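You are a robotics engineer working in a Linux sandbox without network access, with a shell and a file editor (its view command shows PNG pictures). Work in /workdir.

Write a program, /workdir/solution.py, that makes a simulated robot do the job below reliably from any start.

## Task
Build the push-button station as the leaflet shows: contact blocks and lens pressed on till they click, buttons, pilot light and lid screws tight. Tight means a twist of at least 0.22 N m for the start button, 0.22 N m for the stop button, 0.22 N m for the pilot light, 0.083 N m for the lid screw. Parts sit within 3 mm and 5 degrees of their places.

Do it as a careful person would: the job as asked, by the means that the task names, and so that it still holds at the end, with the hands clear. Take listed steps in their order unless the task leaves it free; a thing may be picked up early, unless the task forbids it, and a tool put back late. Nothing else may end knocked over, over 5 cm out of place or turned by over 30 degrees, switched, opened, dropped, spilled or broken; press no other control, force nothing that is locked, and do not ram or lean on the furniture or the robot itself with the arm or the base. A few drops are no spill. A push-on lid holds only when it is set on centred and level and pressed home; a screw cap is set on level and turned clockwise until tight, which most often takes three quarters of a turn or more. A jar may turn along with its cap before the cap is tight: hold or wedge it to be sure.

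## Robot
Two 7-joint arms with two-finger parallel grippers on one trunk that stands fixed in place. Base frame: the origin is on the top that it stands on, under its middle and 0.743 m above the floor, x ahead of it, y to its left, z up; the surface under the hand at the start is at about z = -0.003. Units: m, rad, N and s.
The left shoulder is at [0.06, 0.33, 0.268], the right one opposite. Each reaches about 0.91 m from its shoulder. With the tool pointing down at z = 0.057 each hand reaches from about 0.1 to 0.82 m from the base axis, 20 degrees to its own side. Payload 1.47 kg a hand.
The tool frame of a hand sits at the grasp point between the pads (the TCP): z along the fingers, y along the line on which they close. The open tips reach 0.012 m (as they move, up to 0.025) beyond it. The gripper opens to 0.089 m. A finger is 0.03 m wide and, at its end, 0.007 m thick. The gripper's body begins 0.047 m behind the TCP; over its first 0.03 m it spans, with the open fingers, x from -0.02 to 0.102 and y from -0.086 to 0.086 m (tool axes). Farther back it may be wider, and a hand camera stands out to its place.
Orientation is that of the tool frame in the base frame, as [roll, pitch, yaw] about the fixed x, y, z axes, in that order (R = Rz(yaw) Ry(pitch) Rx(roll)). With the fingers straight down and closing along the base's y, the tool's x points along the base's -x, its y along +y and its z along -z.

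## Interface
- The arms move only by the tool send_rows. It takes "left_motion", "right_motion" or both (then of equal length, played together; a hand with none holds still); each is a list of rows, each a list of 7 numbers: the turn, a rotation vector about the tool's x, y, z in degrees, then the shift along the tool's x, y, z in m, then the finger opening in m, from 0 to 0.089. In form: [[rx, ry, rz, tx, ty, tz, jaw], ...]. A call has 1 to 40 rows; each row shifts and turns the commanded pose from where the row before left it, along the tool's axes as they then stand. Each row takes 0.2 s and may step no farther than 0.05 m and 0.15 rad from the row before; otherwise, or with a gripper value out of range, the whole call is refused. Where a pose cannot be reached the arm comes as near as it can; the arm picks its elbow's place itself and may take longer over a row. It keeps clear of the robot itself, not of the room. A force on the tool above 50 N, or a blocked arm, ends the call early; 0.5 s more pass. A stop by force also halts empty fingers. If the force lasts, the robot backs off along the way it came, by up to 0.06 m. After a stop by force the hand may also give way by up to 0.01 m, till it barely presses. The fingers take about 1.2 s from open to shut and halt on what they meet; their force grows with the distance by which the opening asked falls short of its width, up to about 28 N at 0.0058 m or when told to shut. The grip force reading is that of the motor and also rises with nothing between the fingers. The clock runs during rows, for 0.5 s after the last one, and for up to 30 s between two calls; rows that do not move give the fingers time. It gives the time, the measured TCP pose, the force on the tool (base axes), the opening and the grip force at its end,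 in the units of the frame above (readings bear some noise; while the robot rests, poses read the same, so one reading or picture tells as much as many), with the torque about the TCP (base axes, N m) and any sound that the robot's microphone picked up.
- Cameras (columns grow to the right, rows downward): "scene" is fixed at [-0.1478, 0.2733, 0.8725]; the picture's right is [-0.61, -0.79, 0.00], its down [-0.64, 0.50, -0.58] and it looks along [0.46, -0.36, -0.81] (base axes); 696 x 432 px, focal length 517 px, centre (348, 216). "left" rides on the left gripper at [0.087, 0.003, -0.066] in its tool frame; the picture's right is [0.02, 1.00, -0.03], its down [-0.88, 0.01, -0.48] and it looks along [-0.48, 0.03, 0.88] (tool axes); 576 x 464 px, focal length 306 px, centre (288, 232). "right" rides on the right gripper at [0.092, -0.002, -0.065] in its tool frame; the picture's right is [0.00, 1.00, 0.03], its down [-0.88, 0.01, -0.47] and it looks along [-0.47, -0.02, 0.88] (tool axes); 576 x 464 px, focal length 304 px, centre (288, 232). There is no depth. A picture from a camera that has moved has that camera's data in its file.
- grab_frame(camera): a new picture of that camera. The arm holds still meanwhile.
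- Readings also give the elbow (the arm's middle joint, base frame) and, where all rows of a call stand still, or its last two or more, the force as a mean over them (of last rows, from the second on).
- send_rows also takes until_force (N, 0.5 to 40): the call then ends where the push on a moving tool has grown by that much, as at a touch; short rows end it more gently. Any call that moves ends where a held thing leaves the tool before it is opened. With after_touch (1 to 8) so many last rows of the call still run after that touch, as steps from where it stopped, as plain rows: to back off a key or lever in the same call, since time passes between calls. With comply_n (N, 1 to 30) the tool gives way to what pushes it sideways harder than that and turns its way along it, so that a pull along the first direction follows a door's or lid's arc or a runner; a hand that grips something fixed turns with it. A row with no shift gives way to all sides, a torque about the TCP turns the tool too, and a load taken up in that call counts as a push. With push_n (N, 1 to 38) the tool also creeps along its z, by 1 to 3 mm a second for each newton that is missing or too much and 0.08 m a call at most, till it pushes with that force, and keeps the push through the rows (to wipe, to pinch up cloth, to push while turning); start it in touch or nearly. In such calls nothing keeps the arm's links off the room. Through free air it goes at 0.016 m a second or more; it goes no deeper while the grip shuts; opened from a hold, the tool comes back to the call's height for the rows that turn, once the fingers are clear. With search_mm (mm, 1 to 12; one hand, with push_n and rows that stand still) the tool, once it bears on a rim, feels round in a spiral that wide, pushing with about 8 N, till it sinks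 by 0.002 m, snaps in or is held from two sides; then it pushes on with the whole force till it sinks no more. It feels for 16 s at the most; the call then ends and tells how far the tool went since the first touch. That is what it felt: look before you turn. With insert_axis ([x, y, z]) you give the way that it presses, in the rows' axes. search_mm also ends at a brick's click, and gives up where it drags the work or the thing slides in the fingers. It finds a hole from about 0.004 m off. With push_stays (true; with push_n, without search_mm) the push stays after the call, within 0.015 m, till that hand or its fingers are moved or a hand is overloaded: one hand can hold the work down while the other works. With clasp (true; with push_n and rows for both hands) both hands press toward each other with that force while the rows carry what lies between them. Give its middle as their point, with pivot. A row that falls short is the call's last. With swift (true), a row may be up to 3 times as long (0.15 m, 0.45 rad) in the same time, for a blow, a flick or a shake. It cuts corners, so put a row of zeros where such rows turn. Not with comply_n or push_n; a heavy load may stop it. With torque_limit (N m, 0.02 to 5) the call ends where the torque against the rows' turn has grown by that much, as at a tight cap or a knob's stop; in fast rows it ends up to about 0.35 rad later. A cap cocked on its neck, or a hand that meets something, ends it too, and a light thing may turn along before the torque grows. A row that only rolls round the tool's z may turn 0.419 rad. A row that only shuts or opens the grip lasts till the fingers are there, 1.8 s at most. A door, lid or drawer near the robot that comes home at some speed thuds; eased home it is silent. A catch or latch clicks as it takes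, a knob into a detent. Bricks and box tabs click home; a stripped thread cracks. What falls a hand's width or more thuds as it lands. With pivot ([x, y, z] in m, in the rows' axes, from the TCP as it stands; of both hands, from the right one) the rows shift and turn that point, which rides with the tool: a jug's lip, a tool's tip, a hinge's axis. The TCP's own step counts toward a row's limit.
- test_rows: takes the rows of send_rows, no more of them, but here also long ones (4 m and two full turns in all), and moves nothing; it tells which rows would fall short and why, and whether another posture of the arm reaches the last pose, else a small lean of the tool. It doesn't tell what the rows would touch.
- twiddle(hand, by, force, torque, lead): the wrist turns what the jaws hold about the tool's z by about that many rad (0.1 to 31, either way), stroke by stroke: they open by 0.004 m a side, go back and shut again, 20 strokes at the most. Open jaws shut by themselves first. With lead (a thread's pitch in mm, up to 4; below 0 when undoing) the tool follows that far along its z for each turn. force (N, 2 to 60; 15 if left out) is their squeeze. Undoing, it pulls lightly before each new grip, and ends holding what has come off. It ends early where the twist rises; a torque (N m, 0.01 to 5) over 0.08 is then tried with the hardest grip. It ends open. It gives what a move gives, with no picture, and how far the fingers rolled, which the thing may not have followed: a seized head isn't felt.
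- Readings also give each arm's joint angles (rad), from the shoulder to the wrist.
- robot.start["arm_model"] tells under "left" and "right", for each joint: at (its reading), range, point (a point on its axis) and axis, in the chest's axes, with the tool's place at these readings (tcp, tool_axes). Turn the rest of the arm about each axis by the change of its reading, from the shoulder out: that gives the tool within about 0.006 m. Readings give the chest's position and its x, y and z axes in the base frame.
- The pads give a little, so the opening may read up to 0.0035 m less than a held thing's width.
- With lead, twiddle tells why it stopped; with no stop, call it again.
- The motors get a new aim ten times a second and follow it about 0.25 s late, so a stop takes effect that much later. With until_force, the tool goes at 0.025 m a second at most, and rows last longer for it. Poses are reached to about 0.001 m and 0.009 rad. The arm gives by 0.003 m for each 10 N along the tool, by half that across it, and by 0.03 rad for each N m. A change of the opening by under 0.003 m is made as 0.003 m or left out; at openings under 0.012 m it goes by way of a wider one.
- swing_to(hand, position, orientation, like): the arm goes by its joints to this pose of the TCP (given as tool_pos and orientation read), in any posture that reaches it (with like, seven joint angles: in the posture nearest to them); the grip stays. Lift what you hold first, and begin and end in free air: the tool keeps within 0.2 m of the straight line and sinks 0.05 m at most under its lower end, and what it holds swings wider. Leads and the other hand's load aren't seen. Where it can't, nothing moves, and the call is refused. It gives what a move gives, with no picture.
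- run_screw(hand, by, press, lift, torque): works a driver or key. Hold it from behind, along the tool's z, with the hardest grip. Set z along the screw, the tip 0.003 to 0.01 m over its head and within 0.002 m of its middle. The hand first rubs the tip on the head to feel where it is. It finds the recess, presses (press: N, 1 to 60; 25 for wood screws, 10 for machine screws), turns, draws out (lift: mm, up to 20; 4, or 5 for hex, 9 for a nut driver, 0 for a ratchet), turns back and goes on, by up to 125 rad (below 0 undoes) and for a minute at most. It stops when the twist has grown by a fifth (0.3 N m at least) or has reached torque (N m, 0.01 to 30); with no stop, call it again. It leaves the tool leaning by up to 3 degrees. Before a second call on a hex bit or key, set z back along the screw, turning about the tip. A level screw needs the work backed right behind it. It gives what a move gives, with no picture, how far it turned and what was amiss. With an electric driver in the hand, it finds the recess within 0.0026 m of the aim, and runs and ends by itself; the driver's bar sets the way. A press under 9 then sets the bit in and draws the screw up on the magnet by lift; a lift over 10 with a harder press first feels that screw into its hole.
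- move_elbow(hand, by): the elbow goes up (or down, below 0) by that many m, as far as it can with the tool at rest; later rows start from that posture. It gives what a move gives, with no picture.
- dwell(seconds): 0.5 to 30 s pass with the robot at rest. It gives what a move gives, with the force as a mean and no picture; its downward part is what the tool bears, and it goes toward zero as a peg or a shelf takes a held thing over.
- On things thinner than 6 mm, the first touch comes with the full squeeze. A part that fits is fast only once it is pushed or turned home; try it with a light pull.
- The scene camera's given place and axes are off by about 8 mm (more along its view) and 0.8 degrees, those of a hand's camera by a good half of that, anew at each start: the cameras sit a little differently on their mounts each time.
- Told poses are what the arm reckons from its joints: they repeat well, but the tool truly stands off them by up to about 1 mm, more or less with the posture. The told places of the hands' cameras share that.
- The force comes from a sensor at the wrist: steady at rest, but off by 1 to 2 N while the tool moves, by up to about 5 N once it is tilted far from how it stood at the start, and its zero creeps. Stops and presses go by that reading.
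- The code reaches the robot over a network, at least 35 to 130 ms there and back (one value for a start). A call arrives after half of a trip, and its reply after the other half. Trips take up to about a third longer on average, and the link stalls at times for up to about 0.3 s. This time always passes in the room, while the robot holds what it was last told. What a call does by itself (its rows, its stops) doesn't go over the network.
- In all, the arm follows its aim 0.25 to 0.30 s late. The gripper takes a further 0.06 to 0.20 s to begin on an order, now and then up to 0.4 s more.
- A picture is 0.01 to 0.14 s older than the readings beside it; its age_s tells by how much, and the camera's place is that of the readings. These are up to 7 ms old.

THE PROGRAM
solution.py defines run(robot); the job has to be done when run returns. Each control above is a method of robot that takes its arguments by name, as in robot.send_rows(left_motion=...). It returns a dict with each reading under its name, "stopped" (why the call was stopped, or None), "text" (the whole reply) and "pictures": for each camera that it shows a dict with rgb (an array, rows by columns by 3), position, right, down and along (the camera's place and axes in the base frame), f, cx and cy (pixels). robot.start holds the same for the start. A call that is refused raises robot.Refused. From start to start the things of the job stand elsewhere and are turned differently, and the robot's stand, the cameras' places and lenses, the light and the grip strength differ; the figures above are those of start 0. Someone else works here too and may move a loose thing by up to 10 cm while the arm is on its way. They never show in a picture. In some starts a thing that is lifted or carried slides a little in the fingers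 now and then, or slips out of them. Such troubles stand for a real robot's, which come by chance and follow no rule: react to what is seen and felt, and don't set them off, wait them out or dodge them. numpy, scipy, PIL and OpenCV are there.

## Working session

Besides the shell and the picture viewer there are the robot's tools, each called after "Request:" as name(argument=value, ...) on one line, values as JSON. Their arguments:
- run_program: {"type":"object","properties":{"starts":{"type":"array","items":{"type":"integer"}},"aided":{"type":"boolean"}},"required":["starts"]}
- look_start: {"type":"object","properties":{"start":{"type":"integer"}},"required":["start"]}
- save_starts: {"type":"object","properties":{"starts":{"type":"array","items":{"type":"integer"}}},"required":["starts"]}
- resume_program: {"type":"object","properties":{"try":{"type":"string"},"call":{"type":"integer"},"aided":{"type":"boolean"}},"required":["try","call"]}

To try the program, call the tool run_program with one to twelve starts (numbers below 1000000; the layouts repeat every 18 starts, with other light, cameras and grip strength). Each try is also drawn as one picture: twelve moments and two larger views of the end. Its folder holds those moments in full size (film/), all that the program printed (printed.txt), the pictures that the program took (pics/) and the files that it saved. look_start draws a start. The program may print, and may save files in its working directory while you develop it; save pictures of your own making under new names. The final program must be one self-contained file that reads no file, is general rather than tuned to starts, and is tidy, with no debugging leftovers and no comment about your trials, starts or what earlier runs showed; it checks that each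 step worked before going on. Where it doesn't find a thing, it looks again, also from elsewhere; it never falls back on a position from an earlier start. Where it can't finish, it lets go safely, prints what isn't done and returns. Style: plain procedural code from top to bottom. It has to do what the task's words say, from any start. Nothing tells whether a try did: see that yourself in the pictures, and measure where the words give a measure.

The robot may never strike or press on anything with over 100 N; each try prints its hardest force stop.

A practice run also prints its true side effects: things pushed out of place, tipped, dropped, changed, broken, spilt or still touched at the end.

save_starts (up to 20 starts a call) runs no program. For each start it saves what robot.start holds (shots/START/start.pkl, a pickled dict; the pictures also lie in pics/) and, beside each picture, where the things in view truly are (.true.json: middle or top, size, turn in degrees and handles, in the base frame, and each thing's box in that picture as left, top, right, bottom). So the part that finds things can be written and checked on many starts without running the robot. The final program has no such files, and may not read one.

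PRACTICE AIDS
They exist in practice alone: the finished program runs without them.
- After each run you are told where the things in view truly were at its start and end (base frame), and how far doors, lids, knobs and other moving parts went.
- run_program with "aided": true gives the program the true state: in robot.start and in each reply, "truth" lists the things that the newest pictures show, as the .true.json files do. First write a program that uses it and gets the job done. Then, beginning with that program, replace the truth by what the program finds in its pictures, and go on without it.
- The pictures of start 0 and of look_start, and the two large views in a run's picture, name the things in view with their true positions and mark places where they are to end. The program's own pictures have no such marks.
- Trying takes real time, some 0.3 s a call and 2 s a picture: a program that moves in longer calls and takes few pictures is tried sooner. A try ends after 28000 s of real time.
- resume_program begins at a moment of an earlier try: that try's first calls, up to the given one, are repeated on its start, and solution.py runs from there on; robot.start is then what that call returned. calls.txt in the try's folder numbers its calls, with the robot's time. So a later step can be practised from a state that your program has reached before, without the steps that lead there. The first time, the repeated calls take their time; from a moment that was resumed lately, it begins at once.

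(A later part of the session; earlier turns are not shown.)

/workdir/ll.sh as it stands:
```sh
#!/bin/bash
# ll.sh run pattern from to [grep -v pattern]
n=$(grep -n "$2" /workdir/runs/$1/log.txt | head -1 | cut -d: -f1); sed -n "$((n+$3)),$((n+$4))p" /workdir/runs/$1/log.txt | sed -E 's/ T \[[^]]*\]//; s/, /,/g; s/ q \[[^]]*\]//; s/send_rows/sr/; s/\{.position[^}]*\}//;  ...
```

```bash
cd /workdir && cat src/p6_handle.py
```

```text
# ---------------------------------------------------------------- choosing grips
# A grip holds the tool's pose in the part's frame. A floor is a plane in that frame, as an upward
# way and a height, that the fingertips must stay above.

def floor_under(body):
    """The floor that a body rests on."""
    return body["R"][2], (body["shape"]["cloud"] @ body["R"][2]).min() * S["scale"] + 0.9 * MM


def grips(kind, floors):
    """The grips that cover most of a face of the part and keep the fingertips above the floors."""
    found, scale, ups = [], S["scale"], np.array([up for up, _ in floors])
    turning, offsets = (ups @ ups[0]).min() < 0.7, {"block": (0, -4, 4), "grommet": (-4, -2, 2, 4)}.get(family(kind), (0,))
    for axis, width, half, foot, top in grip_faces(kind, ups[0]):
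        if np.abs(ups @ axis).max() > 0.45:
            continue
        centre = vec(*S["shapes"][kind]["middle"][:2], (foot + top) / 2 * MM) * scale
        face = lattice([np.cross(axis, EZ), EZ], [half, (top - foot) / 2], 0.7) * MM * scale
        width, down = width * MM * scale, -unit(ups[-1] - axis * (axis @ ups[-1]))
        for lean in range(-80, 81, 8) if turning else (0, -12, 12, -22, 22, -31, 31, -40, 40):
            ahead = turn(axis, lean) @ down
            if (ups @ ahead).max() > -0.12:
                continue
            side, slides = np.cross(axis, ahead), np.arange(-14, 14.1) * MM
            depths = np.full(len(slides), (face @ ahead).max() + 5 * MM)
            for up, height in floors:
                spare = (centre + np.outer(slides, side)) @ up - height - 15.7 * MM * abs(side @ up)
                depths = np.minimum(depths, (spare - (width / 2 + 7 * MM) * abs(axis @ up)) / -(ahead @ up))
            cover = np.minimum(14.6 * MM - np.abs(face @ side - slides[:, None]), depths[:, None] - MM - face @ ahead)
            cover = np.clip(cover / (2 * MM), 0, 1).mean(1)
            best = np.argmax(cover * (1 - 8 * np.abs(slides)))
            for k in {int(np.clip(best + offset, 0, len(slides) - 1)) for offset in offsets}:
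                if cover[k] > (0.08 if turning and family(kind) != "plate" else 0.0005):
                    p = centre + side * slides[k] + ahead * (depths[k] - pad_tip(width) - MM)
                    cost = 0.6 * (1 - cover[k]) + 0.03 * abs(k - best) + (0 if turning else 0.04 * abs(lean))
                    found += [{"p": p, "R": np.c_[sign * side, sign * axis, ahead], "width": width, "cost": cost}
                              for sign in (1, -1)]
    return found


def fitting_grips(kind, floors):
    """The grips with which a part can go into its seat: from straight above, but for what is picked up lying.
    Plates are held lengthwise, and so are the blocks that go in beside others, where that can be done."""
    beside = family(kind) == "block" and sum(block.get("seated", False) for block in S["steps"][0]) > 1
    return [{**grip, "cost": grip["cost"] + 4 * beside * abs(grip["R"][0, 1])} for grip in grips(kind, floors)
            if kind in ("screw", "driver") or grip["R"][2, 2] < -0.999 and (family(kind) != "plate" or abs(grip["R"][1, 1]) > 0.9)]


def pinch(points, middle_x, tip):
    """What pads at this place would hold of the points, all in tool axes: its middle, its width and a cost."""
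    depth = np.minimum(14.6 * MM - np.abs(points[:, 0] - middle_x), tip - MM - points[:, 2])
    held = depth > 0.5 * MM
    if held.sum() < 2:
        return 0, 0, np.inf
    low, high = points[held, 1].min(), points[held, 1].max()
    sides = [held & (np.abs(points[:, 1] - end) < MM) for end in (low, high)]
    (one, two), bite = (points[side, ::2].mean(0) for side in sides), min(depth[side].max() for side in sides)
    skew = norm(one - two) / (high - low + MM)
    taper = np.ptp(points[depth > -2.5 * MM, 1]) - (high - low)
    cost = 3 * skew + 400 * taper + 50 * norm(one + two) + 3 * MM / bite
    firm = skew < 0.4 and taper < 2.4 * MM and high - low < 0.07 and bite > 1.5 * MM
    return (low + high) / 2, high - low, cost if firm else np.inf


def rough_grips(part):
    """Grips from all sides and at all leans that will do for carrying the part, as it lies, into the open."""
    centre, found = middle(part), []
    points = to_world(part, part["shape"]["cloud"]) - centre
    square = heading(min(part["R"].T, key=lambda axis: abs(axis[2])))
    for azimuth in range(0, 180, 15):
        slant = 0.08 * abs((azimuth + 45) % 90 - 45) * (part["kind"] == "screw")
        for lean in (0, -12, 12, -22, 22, -31, 31, -42, 42, -55, 55):
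            R = pointing_down(square + azimuth, lean)
            for height in max(S["table"] - centre[2], points[:, 2].min() - MM) + np.array([0.8, 6, 11]) * MM:
                slides = np.arange(-33, 34, 3) * MM
                tips = (height - slides * R[2, 0] + 15.7 * MM * abs(R[2, 0])) / R[2, 2]
                across, width, cost = np.array([pinch(points @ R, *place) for place in zip(slides, tips)]).T
                usable = np.flatnonzero(cost < 4)
                for k in {cost.argmin(), usable[0], usable[-1]} if len(usable) else ():
                    p = centre + R @ vec(slides[k], across[k], tips[k] - pad_tip(width[k]) - MM)
                    found += [{"p": (p - part["t"]) @ part["R"], "R": part["R"].T @ R * [sign, sign, 1], "width": width[k],
                               "cost": cost[k] + slant + 0.02 * abs(lean), "rough": True} for sign in (1, -1)]
    return found


def grip_pose(body, grip):
    return body["t"] + body["R"] @ grip["p"], body["R"] @ grip["R"]


def lifting_postures(hand, poses):
    """Postures and their costs for poses from which the hand also has to rise."""
    q, cost = postures(hand, poses)
    p, R = forward(hand, q)[:2]
    return q, np.where(inverse(hand, p + 0.065 * EZ, R, q, 6)[1] < 0.5 * MM, cost, np.inf)


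def grip_costs(hand, choices, bodies, cloud):
    """Per grip and body: what reach and lack of room cost; infinite where it cannot be done."""
    poses = [grip_pose(body, grip) + (grip["width"] + 4 * MM,) for grip in choices for body in bodies]
    cost = np.array([0 if norm(p - 0.25 * R[:, 2] - shoulder(hand)) < 0.74 and over_table(p, R, jaw) > 6 * MM else np.inf
                     for p, R, jaw in poses], float)
    live = np.flatnonzero(cost == 0)
    for k, q, effort in zip(live, *lifting_postures(hand, [poses[k] for k in live])) if len(live) else ():
        (p, R, jaw), room = poses[k], 0
        if np.isfinite(effort):
            near = cloud[np.abs(cloud[:, :2] - (p - 0.1 * R[:, 2])[:2]).max(1) < 0.22]
            points = spine(hand, q)
            apart = self_clearance(hand, points)
            room = min(clearance(p, R, jaw, near), clearance(p + 0.04 * EZ, R, jaw, near), arm_clearance(points, cloud[::4]), apart)
            effort += 180 * max(0.065 - apart, 0) + 150 * max(0.128 - from_columns(p), 0)
        cost[k] = effort + 1.5 * (1 - min(room / 0.015, 1)) ** 2 + 0.002 / room if room > 0.4 * MM else np.inf
        cost[k] += sum(1 + 1.5 * (np.sum(R * R0) > 2.9) for side, p0, R0 in S["avoid"] if side == hand and norm(p - p0) < 0.02)
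    return cost.reshape(len(choices), len(bodies)) + [body.get("cost", 0) for body in bodies]


def carries(bodies, goals, choices, cloud):
    """For each body the cheapest carry to one of the goals: its cost, hand, grip and goal."""
    plans = [(np.inf, None, None, None)] * len(bodies)
    few, many = (bodies, goals) if len(bodies) <= len(goals) else (goals, bodies)
    for hand in HANDS if choices and few else ():
        first = grip_costs(hand, choices, few, cloud) + [[grip["cost"] + 0.4 * (hand != S["working"])] for grip in choices]
        kept = np.argsort(first.min(1))[:min(np.isfinite(first).any(1).sum(), max(200 // len(many), 8))]
        for k, second in zip(kept, grip_costs(hand, [choices[k] for k in kept], many, cloud)):
            take, put = (first[k], second) if few is bodies else (second, first[k])
            plans = [min(plan, (cost + put.min(), hand, choices[k], goals[put.argmin()]), key=lambda plan: plan[0])
                     for plan, cost in zip(plans, take)]
    return plans


def free_room(part):
    """Per cell, the distance from all that stands on the table but the part."""
    return cv2.distanceTransform(np.uint8(~S["taken"] & (footprints(placed([part])) == 0)), cv2.DIST_L2, 5) * CELL


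def stagings(part, way, hands):
    """Poses on clear places, well within reach of these hands, in which the part could be set down."""
    room, points = free_room(part), cell_points(S["table"])
    score = 10 * np.minimum(room, 0.1) - 0.5 * norm(points - middle(part)) - 0.5 * norm(points - S["base"]["t"])
    for hand in hands:
        score -= 8 * np.maximum(np.abs(norm(points[..., :2] - shoulder(hand)[:2]) - 0.42) - 0.12, 0)
    score[(room < 0.012 + norm(np.ptp(part["shape"]["cloud"], axis=0)) / 2)
          | (points @ S["wall"][0] > S["wall"][1] - 0.18) | (points[..., 0] < 0.15)] = -np.inf
    bodies = []
    while len(bodies) < 24 + 12 * min(part.get("setbacks", 0), 2) and np.isfinite(score.max()):
        spot = points.reshape(-1, 3)[score.argmax()]
        score[norm(points - spot) < 0.08] = -np.inf
        bodies += [resting(part["kind"], turn(EZ, yaw) @ way, spot) for yaw in range(0, 360, 30)]
    return bodies


def route(part):
    """The ways of resting that the part has to go through, from the last one back to its own."""
    kind = part["kind"]
    way = max(resting_ways(kind), key=lambda way: way[2] @ part["R"][2])
    if way[2, 2] > 0.9 or kind in ("screw", "driver"):
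        return [way]
    halfway = turn(EX, 80) if family(kind) == "plate" else min(resting_ways(kind), key=lambda way: abs(way[2, 2]))
    return [np.eye(3), way] if way[2, 2] > -0.5 else [np.eye(3), halfway, way]


def next_carry(part, goals, floor):
    """The next carry of the part: to a goal if a grip allows it, else to a place with better grips."""
    kind, cloud, ways, allowed = part["kind"], obstacles([part]), route(part), fitting_grips
    hands = {nearest_hand(goals[0]["t"]), nearest_hand(part["t"])}
    if norm((goals[0]["t"] - shoulder(nearest_hand(part["t"])))[:2]) < 0.58 and not part.get("setbacks"):
        hands = {nearest_hand(part["t"])}
    for way in ways:
        if way is ways[-1]:
            direct = carries([part], goals, allowed(kind, [floor_under(part), floor]), cloud)[0]
            if direct[0] < min((goal.get("cost", 0) for goal in goals), default=0) + 4.5:
                return direct
        bodies = stagings(part, way, hands)
        below = floor_under(resting(kind, way, EZ))
        costs = [plan[0] + 2 for plan in carries(bodies, goals, allowed(kind, [below, floor]), cloud)]
        goals = [{**body, "cost": cost} for body, cost in zip(bodies, costs) if cost < min(min(costs) + 2, 99)]
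        floor, allowed = below, grips
    return min(direct, carries([part], goals, grips(kind, [floor_under(part), floor]), cloud)[0], key=lambda plan: plan[0])


# ---------------------------------------------------------------- taking and setting down

def in_sight_of(part):
    """The other parts that may hide some of this one."""
    return [other for other in S["parts"] if other is not part and other["t"] is not None
            and not (other["kind"] == "lid" and S["base"]["kind"] == "box")
            and norm(middle(other) - middle(part)) < (0.2 if is_large(other["kind"]) or is_large(part["kind"]) else 0.07)]


def seat_pose(part, over=0.0, yaw=0.0, aside=(0, 0)):
    """The part as it would stand in its seat, or so many mm over and beside it."""
    return {"kind": part["kind"], "shape": part["shape"], "R": S["base"]["R"] @ turn(EZ, yaw),
            "t": to_world(S["base"], (part["seat"] + [*aside, over]) * MM)}


def follow_base():
    for part in S["parts"]:
        if part.get("seated") and S["base"]["t"] is not None:
            part.update(seat_pose(part))


def whole_shape(part):
    """The part's shape together with all that shows of the parts seated on it."""
    seated = [other for other in S["parts"] if part is S["base"] and other.get("seated") and (part["kind"] == "base" or other["seat"][2] > 40)]
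    return join([part["shape"]["piece"]] + [moved(other["shape"]["piece"], other["seat"]) for other in seated])


def rival_pose(part, fit, views):
    """A pose that suits the views clearly better than the fit, had the part been pushed or taken the wrong way round."""
    others = [other for other in in_sight_of(part) if not (part is S["base"] and other.get("seated"))]
    if not is_large(part["kind"]):
        rival = settled(search(part["kind"], part["R"], middle(part), views, 0.016, others), views, others)
    elif fit["mark"] < 0.56:
        fit = {**fit, "shape": whole_shape(part)}
        rival = tracked(fit, views, others)
    else:
        return None
    return {"t": rival["t"], "R": rival["R"]} if rival["mark"] > judge(fit, views, others) + 0.06 else None


def on_its_head(fit, views, others):
    """Whether the fit is of a block that seems upright and suits the views clearly better upside down."""
    if family(fit["kind"]) != "block" or fit["R"][2, 2] < 0.9:
        return False
    return settled(resting(fit["kind"], fit["R"] @ turn(EY, 180), middle(fit)), views, others)["mark"] > fit["mark"] + 0.05


def refit(part, views):
    """Fits a part on the table afresh; it has to lie about where it did, and the same way round."""
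    former, fit = dict(part), settled(part, views, in_sight_of(part))
    rival = rival_pose(part, fit, views)
    if rival:
        part.update(rival)
        follow_base()
        fit = settled(part, views, in_sight_of(part))
    yaw = rotvec(fit["R"] @ former["R"].T)[2]
    part.update({**fit, "R": spin(EZ * yaw) @ former["R"]} if convincing(fit) else former)
    follow_base()
    if not convincing(fit) or face_down(fit, views) or on_its_head(fit, views, in_sight_of(part)):
        lose(part, "is not as it was")
    need(norm(middle(part) - middle(former)) < 0.015 and abs(yaw) < 0.25, f"the {part['kind']} lies otherwise than it seemed to")


def driver_in_hand(hand, view, frame):
    """The held screwdriver as the view shows it: about where it was or else slid along, and swung about, the pads."""
    (p, R), driver, best = tool(hand), S["driver"], []
    for drops, swings in ((range(-12, 12, 2), [0]), (range(-32, 50, 4), range(-12, 13, 4))):
        bodies = [{**driver, "t": p + swung @ (driver["t"] - drop * MM * driver["R"][:, 2] - p), "R": swung @ driver["R"]}
                  for swung in (turn(R[:, 1], angle) for angle in swings) for drop in drops]
        fits = [refine(body, [view], (3 * MM, 1.5 * MM, 3 * MM, 0.02, 0.1, 0.005), (), frame, (6, 4, 3, 2, 2, 1)) for body in bodies]
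        best.append(max(fits, key=lambda fit: judge(fit, [view]) - 4 * norm(fit["t"] - driver["t"])))
        if judge(best[-1], [view]) > 0.45:
            return best[-1]
    return best[0]


def fit_in_hand(hand, part, view):
    """Fits the held part afresh. But for the screwdriver, its distance from the camera is left alone unless it has slid.
    A screw keeps its planned height, so that it goes in at least as deep as planned."""
    p, R = tool(hand)
    ray = unit(np.cross(np.cross(R[:, 1], middle(part) - view["c"]), R[:, 1]))
    frame = np.c_[np.cross(R[:, 1], ray), R[:, 1], ray]
    if part is S["driver"]:
        fit = driver_in_hand(hand, view, frame)
    else:
        slid = max(({**part, "t": part["t"] - drop * MM * EZ} for drop in np.arange(-2, 12, 0.25)), key=lambda body: judge(body, [view]))
        fit, other = (refine(body, [view], (MM, 0.3 * MM, 0.02 * MM, 0.005, 0.02, 0.005), (), frame, reaches)
                      for body, reaches in ((part, (3, 2, 2, 1)), (slid, (2, 2, 1))))
        if norm(slid["t"] - part["t"]) > 1.4 * MM and judge(other, [view]) > judge(fit, [view]) - 0.01:
            fit = other
        if part["kind"] == "screw":
            fit["t"] = vec(*fit["t"][:2], part["t"][2])
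    hold(hand, part, (fit["t"] - p) @ R, R.T @ fit["R"])


def tool_for(part, goal):
    """The tool pose that brings the held part to the goal."""
    offset, axes = part["in hand"]
    R = goal["R"] @ axes.T
    return goal["t"] - R @ offset, R


def descend(hand, p, R, before=3 * MM, beyond=3 * MM, force=4.0):
    """Goes down to the pose and a little beyond, the last bit slowly; tells whether it touched."""
    reply = move(hand, p + EZ * before, R, step=0.01, until_force=force + 3)
    if not reply["stopped"]:
        reply = move(hand, p - EZ * beyond, R, step=MM, until_force=force)
    need("blocked" not in str(reply["stopped"]), f"the {hand} arm was blocked")
    return bool(reply["stopped"])


def rise(hand, height):
    return move(hand, aim(hand)[0] + EZ * height, step=0.02)


def grasp(hand, part, grip):
    """Shuts the fingers on the part and notes how it sits between them."""
    excess = set_jaw(hand, 0) + MM - grip["width"]
    leeway = 0.6 * grip["width"] if "rough" in grip else 8 * MM if part is S["driver"] else 3 * MM
    if abs(excess) > leeway or part["kind"] == "screw" and excess < -0.5 * MM:
        lose(part, "is not between the fingers")
    p, R = tool(hand)
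    offset = (part["t"] - p) @ R
    offset[1] = -(grip["p"] @ grip["R"])[1]
    part.update({"from": {"t": part["t"], "R": part["R"]}, "width": reading(hand, "width")})
    hold(hand, part, offset, grip["R"].T)


def pick(hand, part, grip):
    p, R = grip_pose(part, grip)
    width, room = grip["width"], clearance(p, R, grip["width"], obstacles([part]))
    jaw = width + 2 * np.clip(room - 1.5 * MM, 2 * MM, 6 * MM)
    S["avoid"].append((hand, p, R))
    travel(hand, p + 0.065 * EZ, R)
    set_jaw(hand, jaw)
    refit(part, [snap(hand)])
    p, R = grip_pose(part, grip)
    move(hand, p + 0.045 * EZ, R, until_force=7)
    growth, thin = (pad_tip(jaw) - pad_tip(width)) * R[2, 2], family(part["kind"]) in ("plate", "screw")
    if descend(hand, p, R, growth + 3 * MM, thin * (growth + 3.5 * MM)):
        move(hand, vec(*p[:2], tool(hand)[0][2] + growth + (0.3 if thin else 0.7) * MM), R)
        part["t"] = part["t"] + EZ * thin * np.clip(tool(hand)[0][2] - p[2], -2 * MM, 1.5 * MM)
    elif thin:
        move(hand, p, R)
    need(norm(tool(hand)[0] - p) < 3.5 * MM, f"the fingers did not get to the {part['kind']}")
    grasp(hand, part, grip)
    need(not rise(hand, 0.05)["stopped"], f"the {part['kind']} did not come free")
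    S["avoid"].pop()


def loosen(hand, gap=4 * MM):
    set_jaw(hand, reading(hand, "width") + 2 * gap + 1.5 * MM)


def let_go(hand, part, gap=4 * MM):
    del part["held"]
    loosen(hand, gap)


def set_down(hand, part, goal):
    """Lowers the held part onto the table; after setbacks an early touch counts as the table too."""
    p, R = tool_for(part, goal)
    S["avoid"].append((hand, p, R))
    travel(hand, p + 0.04 * EZ, R)
    fit_in_hand(hand, part, snap(hand))
    descend(hand, *tool_for(part, goal), beyond=4 * MM)
    short = norm(middle(part) - middle({**part, **goal}))
    need(short < 8 * MM * (1 + S["in a row"]), f"something is in the way of the {part['kind']}")
    let_go(hand, part)
    part.update(t=vec(*part["t"][:2], goal["t"][2]), R=goal["R"])
    follow_base()
    rise(hand, 0.06)
    S["avoid"].pop()
    if short > 6 * MM or angle_between(part["R"][2], route(part)[-1][2]) > 5:
        lose(part, "may have tipped as it was set down")
    refit(part, [snap(hand)])


def put_back(hand, part):
    """Sets the held part down where it was taken from or, failing that, on a clear place."""
    (offset, axes), former = part["in hand"], {**part, **part["from"], "cost": -1}
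    goals = [former] + stagings(part, former["R"], [hand])
    grip = {"p": -offset @ axes, "R": axes.T, "width": part["width"]}
    set_down(hand, part, goals[grip_costs(hand, [grip], goals, obstacles([part])).argmin()])


def take(part, plan):
    """Picks the part up as planned; gives the hand and the goal."""
    cost, hand, grip, goal = plan
    need(np.isfinite(cost), f"there is no grip for the {part['kind']}")
    level = S["table"]
    work_with(hand)
    pick(hand, part, grip)
    return hand, {**goal, "t": goal["t"] + EZ * (S["table"] - level)}


def carry_out(part, plan):
    hand, goal = take(part, plan)
    set_down(hand, part, goal)


def clearing(part):
    """The cheapest carry of the part into the open, after a close look at what stands round it."""
    hand = nearest_hand(part["t"])
    views = close_ups(hand, middle(part), 0.2, (14, 28, 0, -10), 4)
    for view in views:
        carve(view)
    if views:
        refit(part, views)
    map_fixtures()
    return carries([part], stagings(part, part["R"], [hand]), rough_grips(part), obstacles([part]))[0]


def uncover(part, cramped):
    """Sets aside a part that lies on this one or, if it is cramped, close beside it."""
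    for other in sorted(placed([part, S["base"], S["driver"]]), key=lambda other: norm(middle(other) - middle(part))):
        shared = np.sum(cv2.dilate(footprints([part]), disc(12 * cramped)) & footprints([other]))
        if shared > 6 and not other.get("seated") and (cramped or middle(other)[2] > middle(part)[2] + MM):
            return carry_out(other, clearing(other))


def fetch(part, goals, floor):
    """Gets the part into a hand with a grip that suits one of the goals; gives the hand and that goal's turn."""
    uncover(part, False)
    for k in range(6):
        plan = next_carry(part, goals, (EZ, floor * MM * S["scale"]))
        if plan[0] > (11 if len(route(part)) < 3 else 17) and k < 2:
            easier = clearing(part)
            plan = easier if easier[0] + 5 < plan[0] and norm(middle(easier[3]) - middle(part)) > 0.03 * k else plan
        if not np.isfinite(plan[0]):
            uncover(part, True)
            S["in vain"][part["kind"]].append(middle(part))
            lose(part, "cannot be gripped as it lies")
        hand, goal = take(part, plan)
        if "yaw" in goal:
            return hand, goal["yaw"]
        set_down(hand, part, goal)
    raise RuntimeError(f"no grip of the {part['kind']} suits its seat")
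```

```bash
cd /workdir && grep -E "^(1048|1055|1062|1082) " runs/055_start99/log.txt | cut -c1-700; grep -E "take screw" runs/05*_start{63,99}/log.txt runs/046_start45/log.txt runs/044_start27/log.txt| cut -c1-200; W=150 ./ll.sh 055_start99 "^(==|!!|   # (take|inspect|refit))" 1 99999 | tail -42
```

```text
1048 1781.1/2926 send_rows r 1 {} [134.9, -409.8, 98.6] F [-0.9, -0.1, -0.9] T [0.05, -0.13, -0.08] w 0.0457 g 0.1 q [-1.05, -0.65, -0.01, 3.0, 0.11, 1.32, 0.18] right hand out of reach, approached as far as the arm can: row 1 (row 1: the arm would meet the robot's body; short by 0.012 m and 0.0 rad)
1055 1786.8/2930 send_rows r 1 {'until_force': 7} [134.4, -409.2, 95.0] F [-0.8, -0.1, -0.8] T [0.06, -0.12, -0.09] w 0.0266 g 0.2 q [-1.04, -0.64, -0.01, 3.0, 0.11, 1.31, 0.17] right hand out of reach, approached as far as the arm can: row 1 (row 1: the arm would meet the robot's body; short by 0.026 m and 0.07 rad)
1062 1808.0/2950 send_rows r 11 {} [131.6, -407.5, 92.1] F [-0.8, -0.5, -0.8] T [0.09, -0.1, -0.09] w 0.0266 g 0.0 q [-1.2, -0.67, 0.34, 3.0, 0.22, 1.32, -0.35] right hand out of reach, approached as far as the arm can: row 10 (row 10: the arm would meet the robot's body; short by 0.002 m and 0.087 rad)
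1082 1840.0/2976 send_rows r 6 {} [131.3, -408.3, 40.9] F [-0.7, -0.3, -0.8] T [0.08, -0.07, -0.1] w 0.014 g 0.0 q [-0.17, -0.18, -0.82, 2.89, -0.08, 1.11, -2.99] right hand out of reach, approached as far as the arm can: row 1 (row 1: the arm would meet the robot's body; short by 0.008 m and 0.0 rad)
runs/052_start63/log.txt:   # take screw 4.91 left [382.7, -263.1, -1.0] grip [-20.8, 0.0, 19.3] w 9.5 lean 0 0 to [369.6, -97.7, -2.5]
runs/052_start63/log.txt:   # take screw 2.39 left [373.9, -89.7, -0.9] grip [-18.2, 0.0, 35.6] w 9.5 lean 64 16 to 315
runs/052_start63/log.txt:   # take screw 12.38 right [129.4, -402.5, -1.1] grip [-24.0, -3.2, 25.0] w 8.9 lean 42 42 to [364.0, -86.2, -2.5]
runs/052_start63/log.txt:   # take screw 13.16 right [129.2, -402.8, -0.9] grip [-25.5, -4.1, 5.4] w 7.9 lean 55 55 to [384.4, -18.8, -2.3]
runs/052_start63/log.txt:   # take screw 13.8 right [129.2, -402.8, -0.9] grip [-20.8, -3.6, 31.9] w 8.6 lean 55 55 to [426.8, -211.4, -2.3]
runs/052_start63/log.txt:   # take screw 4.09 right [422.4, -203.4, -0.7] grip [-20.7, -0.0, 30.8] w 9.5 lean 8 72 to 255
runs/054_start99/log.txt:   # take screw 4.85 left [381.5, -262.5, -1.4] grip [-19.4, -0.0, 27.2] w 9.5 lean 0 80 to 285
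runs/054_start99/log.txt:   # take screw 11.21 right [128.1, -402.1, -1.0] grip [-26.3, -2.0, 13.3] w 18.2 lean 31 31 to [357.7, -174.8, -2.5]
runs/054_start99/log.txt:   # take screw 13.71 right [128.1, -402.1, -1.0] grip [-26.3, -2.0, 13.3] w 18.2 lean 31 31 to [392.0, -13.8, -2.5]
runs/054_start99/log.txt:   # take screw 16.0 right [128.7, -402.4, -1.0] grip [-26.3, -2.0, 13.3] w 18.2 lean 31 31 to [392.0, -13.7, -2.5]
runs/054_start99/log.txt:   # take screw 18.69 right [128.2, -402.4, -1.0] grip [-26.3, -2.0, 13.3] w 18.2 lean 31 31 to [391.9, -14.0, -2.5]
runs/054_start99/log.txt:   # take screw 20.01 right [128.2, -402.6, -1.0] grip [-25.0, -6.9, 7.3] w 9.4 lean 55 55 to [384.5, -18.8, -2.5]
runs/054_start99/log.txt:   # take screw 22.18 right [128.3, -402.6, -1.0] grip [-26.3, -2.0, 13.3] w 18.2 lean 31 31 to [391.8, -14.2, -2.5]
runs/054_start99/log.txt:   # take screw 24.01 right [128.5, -402.5, -1.0] grip [-25.0, -6.9, 7.3] w 9.4 lean 55 55 to [384.2, -18.8, -2.5]
runs/054_start99/log.txt:   # take screw 25.8 right [128.5, -402.2, -1.0] grip [-26.4, -2.0, 13.3] w 18.2 lean 31 31 to [391.8, -14.2, -2.5]
runs/054_start99/log.txt:   # take screw 27.33 right [128.4, -402.5, -1.0] grip [-25.0, -6.9, 7.3] w 9.4 lean 55 55 to [384.3, -18.8, -2.5]
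runs/054_start99/log.txt:   # take screw 29.21 right [128.4, -402.8, -1.0] grip [-26.4, -2.0, 13.3] w 18.2 lean 31 31 to [391.7, -14.4, -2.5]
runs/055_start99/log.txt:   # take screw 4.71 left [382.1, -262.8, -1.2] grip [-20.7, -0.0, 30.8] w 9.5 lean 8 72 to 315
runs/055_start99/log.txt:   # take screw 11.26 right [128.3, -402.5, -1.3] grip [-26.3, -2.0, 13.3] w 18.2 lean 31 31 to [381.8, -100.3, -2.8]
runs/055_start99/log.txt:   # take screw 10.83 right [128.7, -402.1, 0.2] grip [-25.3, -1.4, 13.4] w 18.2 lean 31 31 to [379.1, -103.2, -2.8]
runs/055_start99/log.txt:   # take screw 13.67 right [128.8, -402.3, 0.2] grip [-24.8, -6.6, 13.4] w 18.3 lean 42 42 to [402.5, -196.7, -2.8]
runs/055_start99/log.txt:   # take screw 6.51 left [241.1, -15.9, 62.1] grip [-20.7, -0.0, 30.8] w 9.5 lean 8 72 to 270
runs/055_start99/log.txt:   # take screw 10.87 right [234.4, -16.8, 61.9] grip [-20.8, -0.0, 19.3] w 9.5 lean 0 0 to [406.3, 31.6, -2.8]
runs/055_start99/log.txt:   # take screw 5.77 right [235.7, -16.4, 63.4] grip [-23.5, 7.2, 13.2] w 18.3 lean 12 12 to [370.4, -127.7, -2.8]
runs/055_start99/log.txt:   # take screw 5.73 left [242.6, -13.0, 62.0] grip [-20.7, 0.0, 30.8] w 9.5 lean 8 72 to 270
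runs/046_start45/log.txt:   # take screw 4.73 left [381.7, -263.9, -0.9] grip [-20.8, -0.0, 19.3] w 9.5 lean 0 0 to [369.6, -99.7, -2.6]
runs/046_start45/log.txt:   # take screw 2.36 left [374.6, -91.4, -1.0] grip [-18.2, 0.0, 35.6] w 9.5 lean 64 16 to 315
runs/046_start45/log.txt:   # take screw inf
runs/046_start45/log.txt:   # take screw inf
runs/046_start45/log.txt:   # take screw inf
runs/046_start45/log.txt:   # take screw inf
runs/046_start45/log.txt:   # take screw inf
runs/046_start45/log.txt:   # take screw inf
runs/046_start45/log.txt:   # take screw inf
runs/046_start45/log.txt:   # take screw inf
runs/046_start45/log.txt:   # take screw inf
runs/046_start45/log.txt:   # take screw inf
1505 swing_to l 0  [137.2,763.0,347.7] F [0.6,0.3,-0.5] w 0.0133 g 0.0
1506 swing_to r 0  [446.0,-493.8,314.9] F [-0.4,0.0,-0.2] w 0.0101 g 0.1
1507 sr r 7 [445.8,-494.1,87.0] F [-0.5,-0.3,-0.3] w 0.0101 g 0.0
1508 snap right 3620
1509 swing_to r 0  [467.8,-480.2,87.9] F [-0.5,-0.1,-0.3] w 0.0101 g 0.1
1510 snap right 3622
1511 sr r 1 [468.1,-480.2,115.6] F [-0.5,0.2,-0.4] w 0.0101 g 0.2
1512 swing_to r 0  [433.2,-462.9,115.4] F [-0.5,0.0,-0.2] w 0.0101 g 0.1
1513 sr r 1 [432.7,-462.7,88.0] F [-0.2,0.3,-0.1] w 0.0101 g 0.1
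1514 snap right 3625
   # inspect screw [448.3,-474.9,-1.3] 0.15 [446.6,-462.5,-1.3] [-0.98,0.0,0.17] cpu 1.0
1515 sr r 3 [432.0,-462.1,184.9] F [-0.4,-0.2,-0.5] w 0.0101 g 0.0
1516 swing_to r 0  [442.3,-518.7,185.3] F [-0.4,-0.1,-0.2] w 0.0101 g 0.2
1517 sr r 3 [442.6,-519.5,89.1] F [-0.4,-0.2,-0.7] w 0.0101 g 0.1
1518 snap right 3630
1519 sr r 7 [441.8,-519.4,314.7] F [-0.8,-0.3,-0.7] w 0.0101 g 0.0
1520 swing_to r 0  [468.5,-495.8,315.4] F [-0.2,0.1,0.0] w 0.0101 g 0.0
1521 sr r 7 [468.6,-497.2,80.9] F [-0.7,-0.1,-0.6] w 0.0101 g 0.1
1522 snap right 3635
   # inspect screw [432.8,-509.9,-1.2] 0.18 [448.6,-490.9,-1.3] [-0.98,-0.0,0.17] cpu 0.8
1523 sr r 7 [468.5,-496.9,315.0] F [-0.7,-0.4,-0.5] w 0.0101 g 0.0
1524 swing_to r 0  [136.7,-763.3,347.8] F [-0.5,0.1,-0.4] w 0.0101 g 0.2
1525 swing_to l 0  [470.8,427.8,238.3] F [0.4,0.5,-0.1] w 0.0133 g 0.1
1526 swing_to l 0  [283.2,33.9,136.0] F [0.8,0.7,0.1] w 0.0133 g 0.1
1527 snap left 3642
1528 swing_to l 0  [255.7,31.1,135.9] F [0.6,0.2,-0.1] w 0.0133 g 0.1
1529 snap left 3646
1530 swing_to l 0  [258.3,0.2,135.9] F [0.4,1.0,-0.1] w 0.0133 g 0.1
1531 snap left 3648
   # plancpu 7.9
   # take screw 5.73 left [242.6,-13.0,62.0] grip [-20.7,0.0,30.8] w 9.5 lean 8 72 to 270
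1532 swing_to l 0  [226.2,-4.8,151.2] F [0.6,0.4,-0.2] w 0.0133 g 0.0
1533 sr l 1 [226.4,-4.8,151.2] F [0.6,0.4,-0.2] w 0.0133 g 0.0
1534 snap left 3669
!! Setback: the screw lies otherwise than it seemed to
!! Stopped: a step failed again and again
CHECKPOINT 1534
== park  cpu 415
1535 sr l 5 [226.5,-4.7,201.5] F [0.5,0.9,-0.1] w 0.0133 g 0.1
1536 swing_to l 0  [470.2,390.9,275.7] F [0.0,0.5,0.1] w 0.0133 g 0.1
1537 swing_to l 0  [137.1,763.1,348.1] F [0.1,0.5,-0.1] w 0.0133 g 0.1
!! Not done: screw,screw,lens
```

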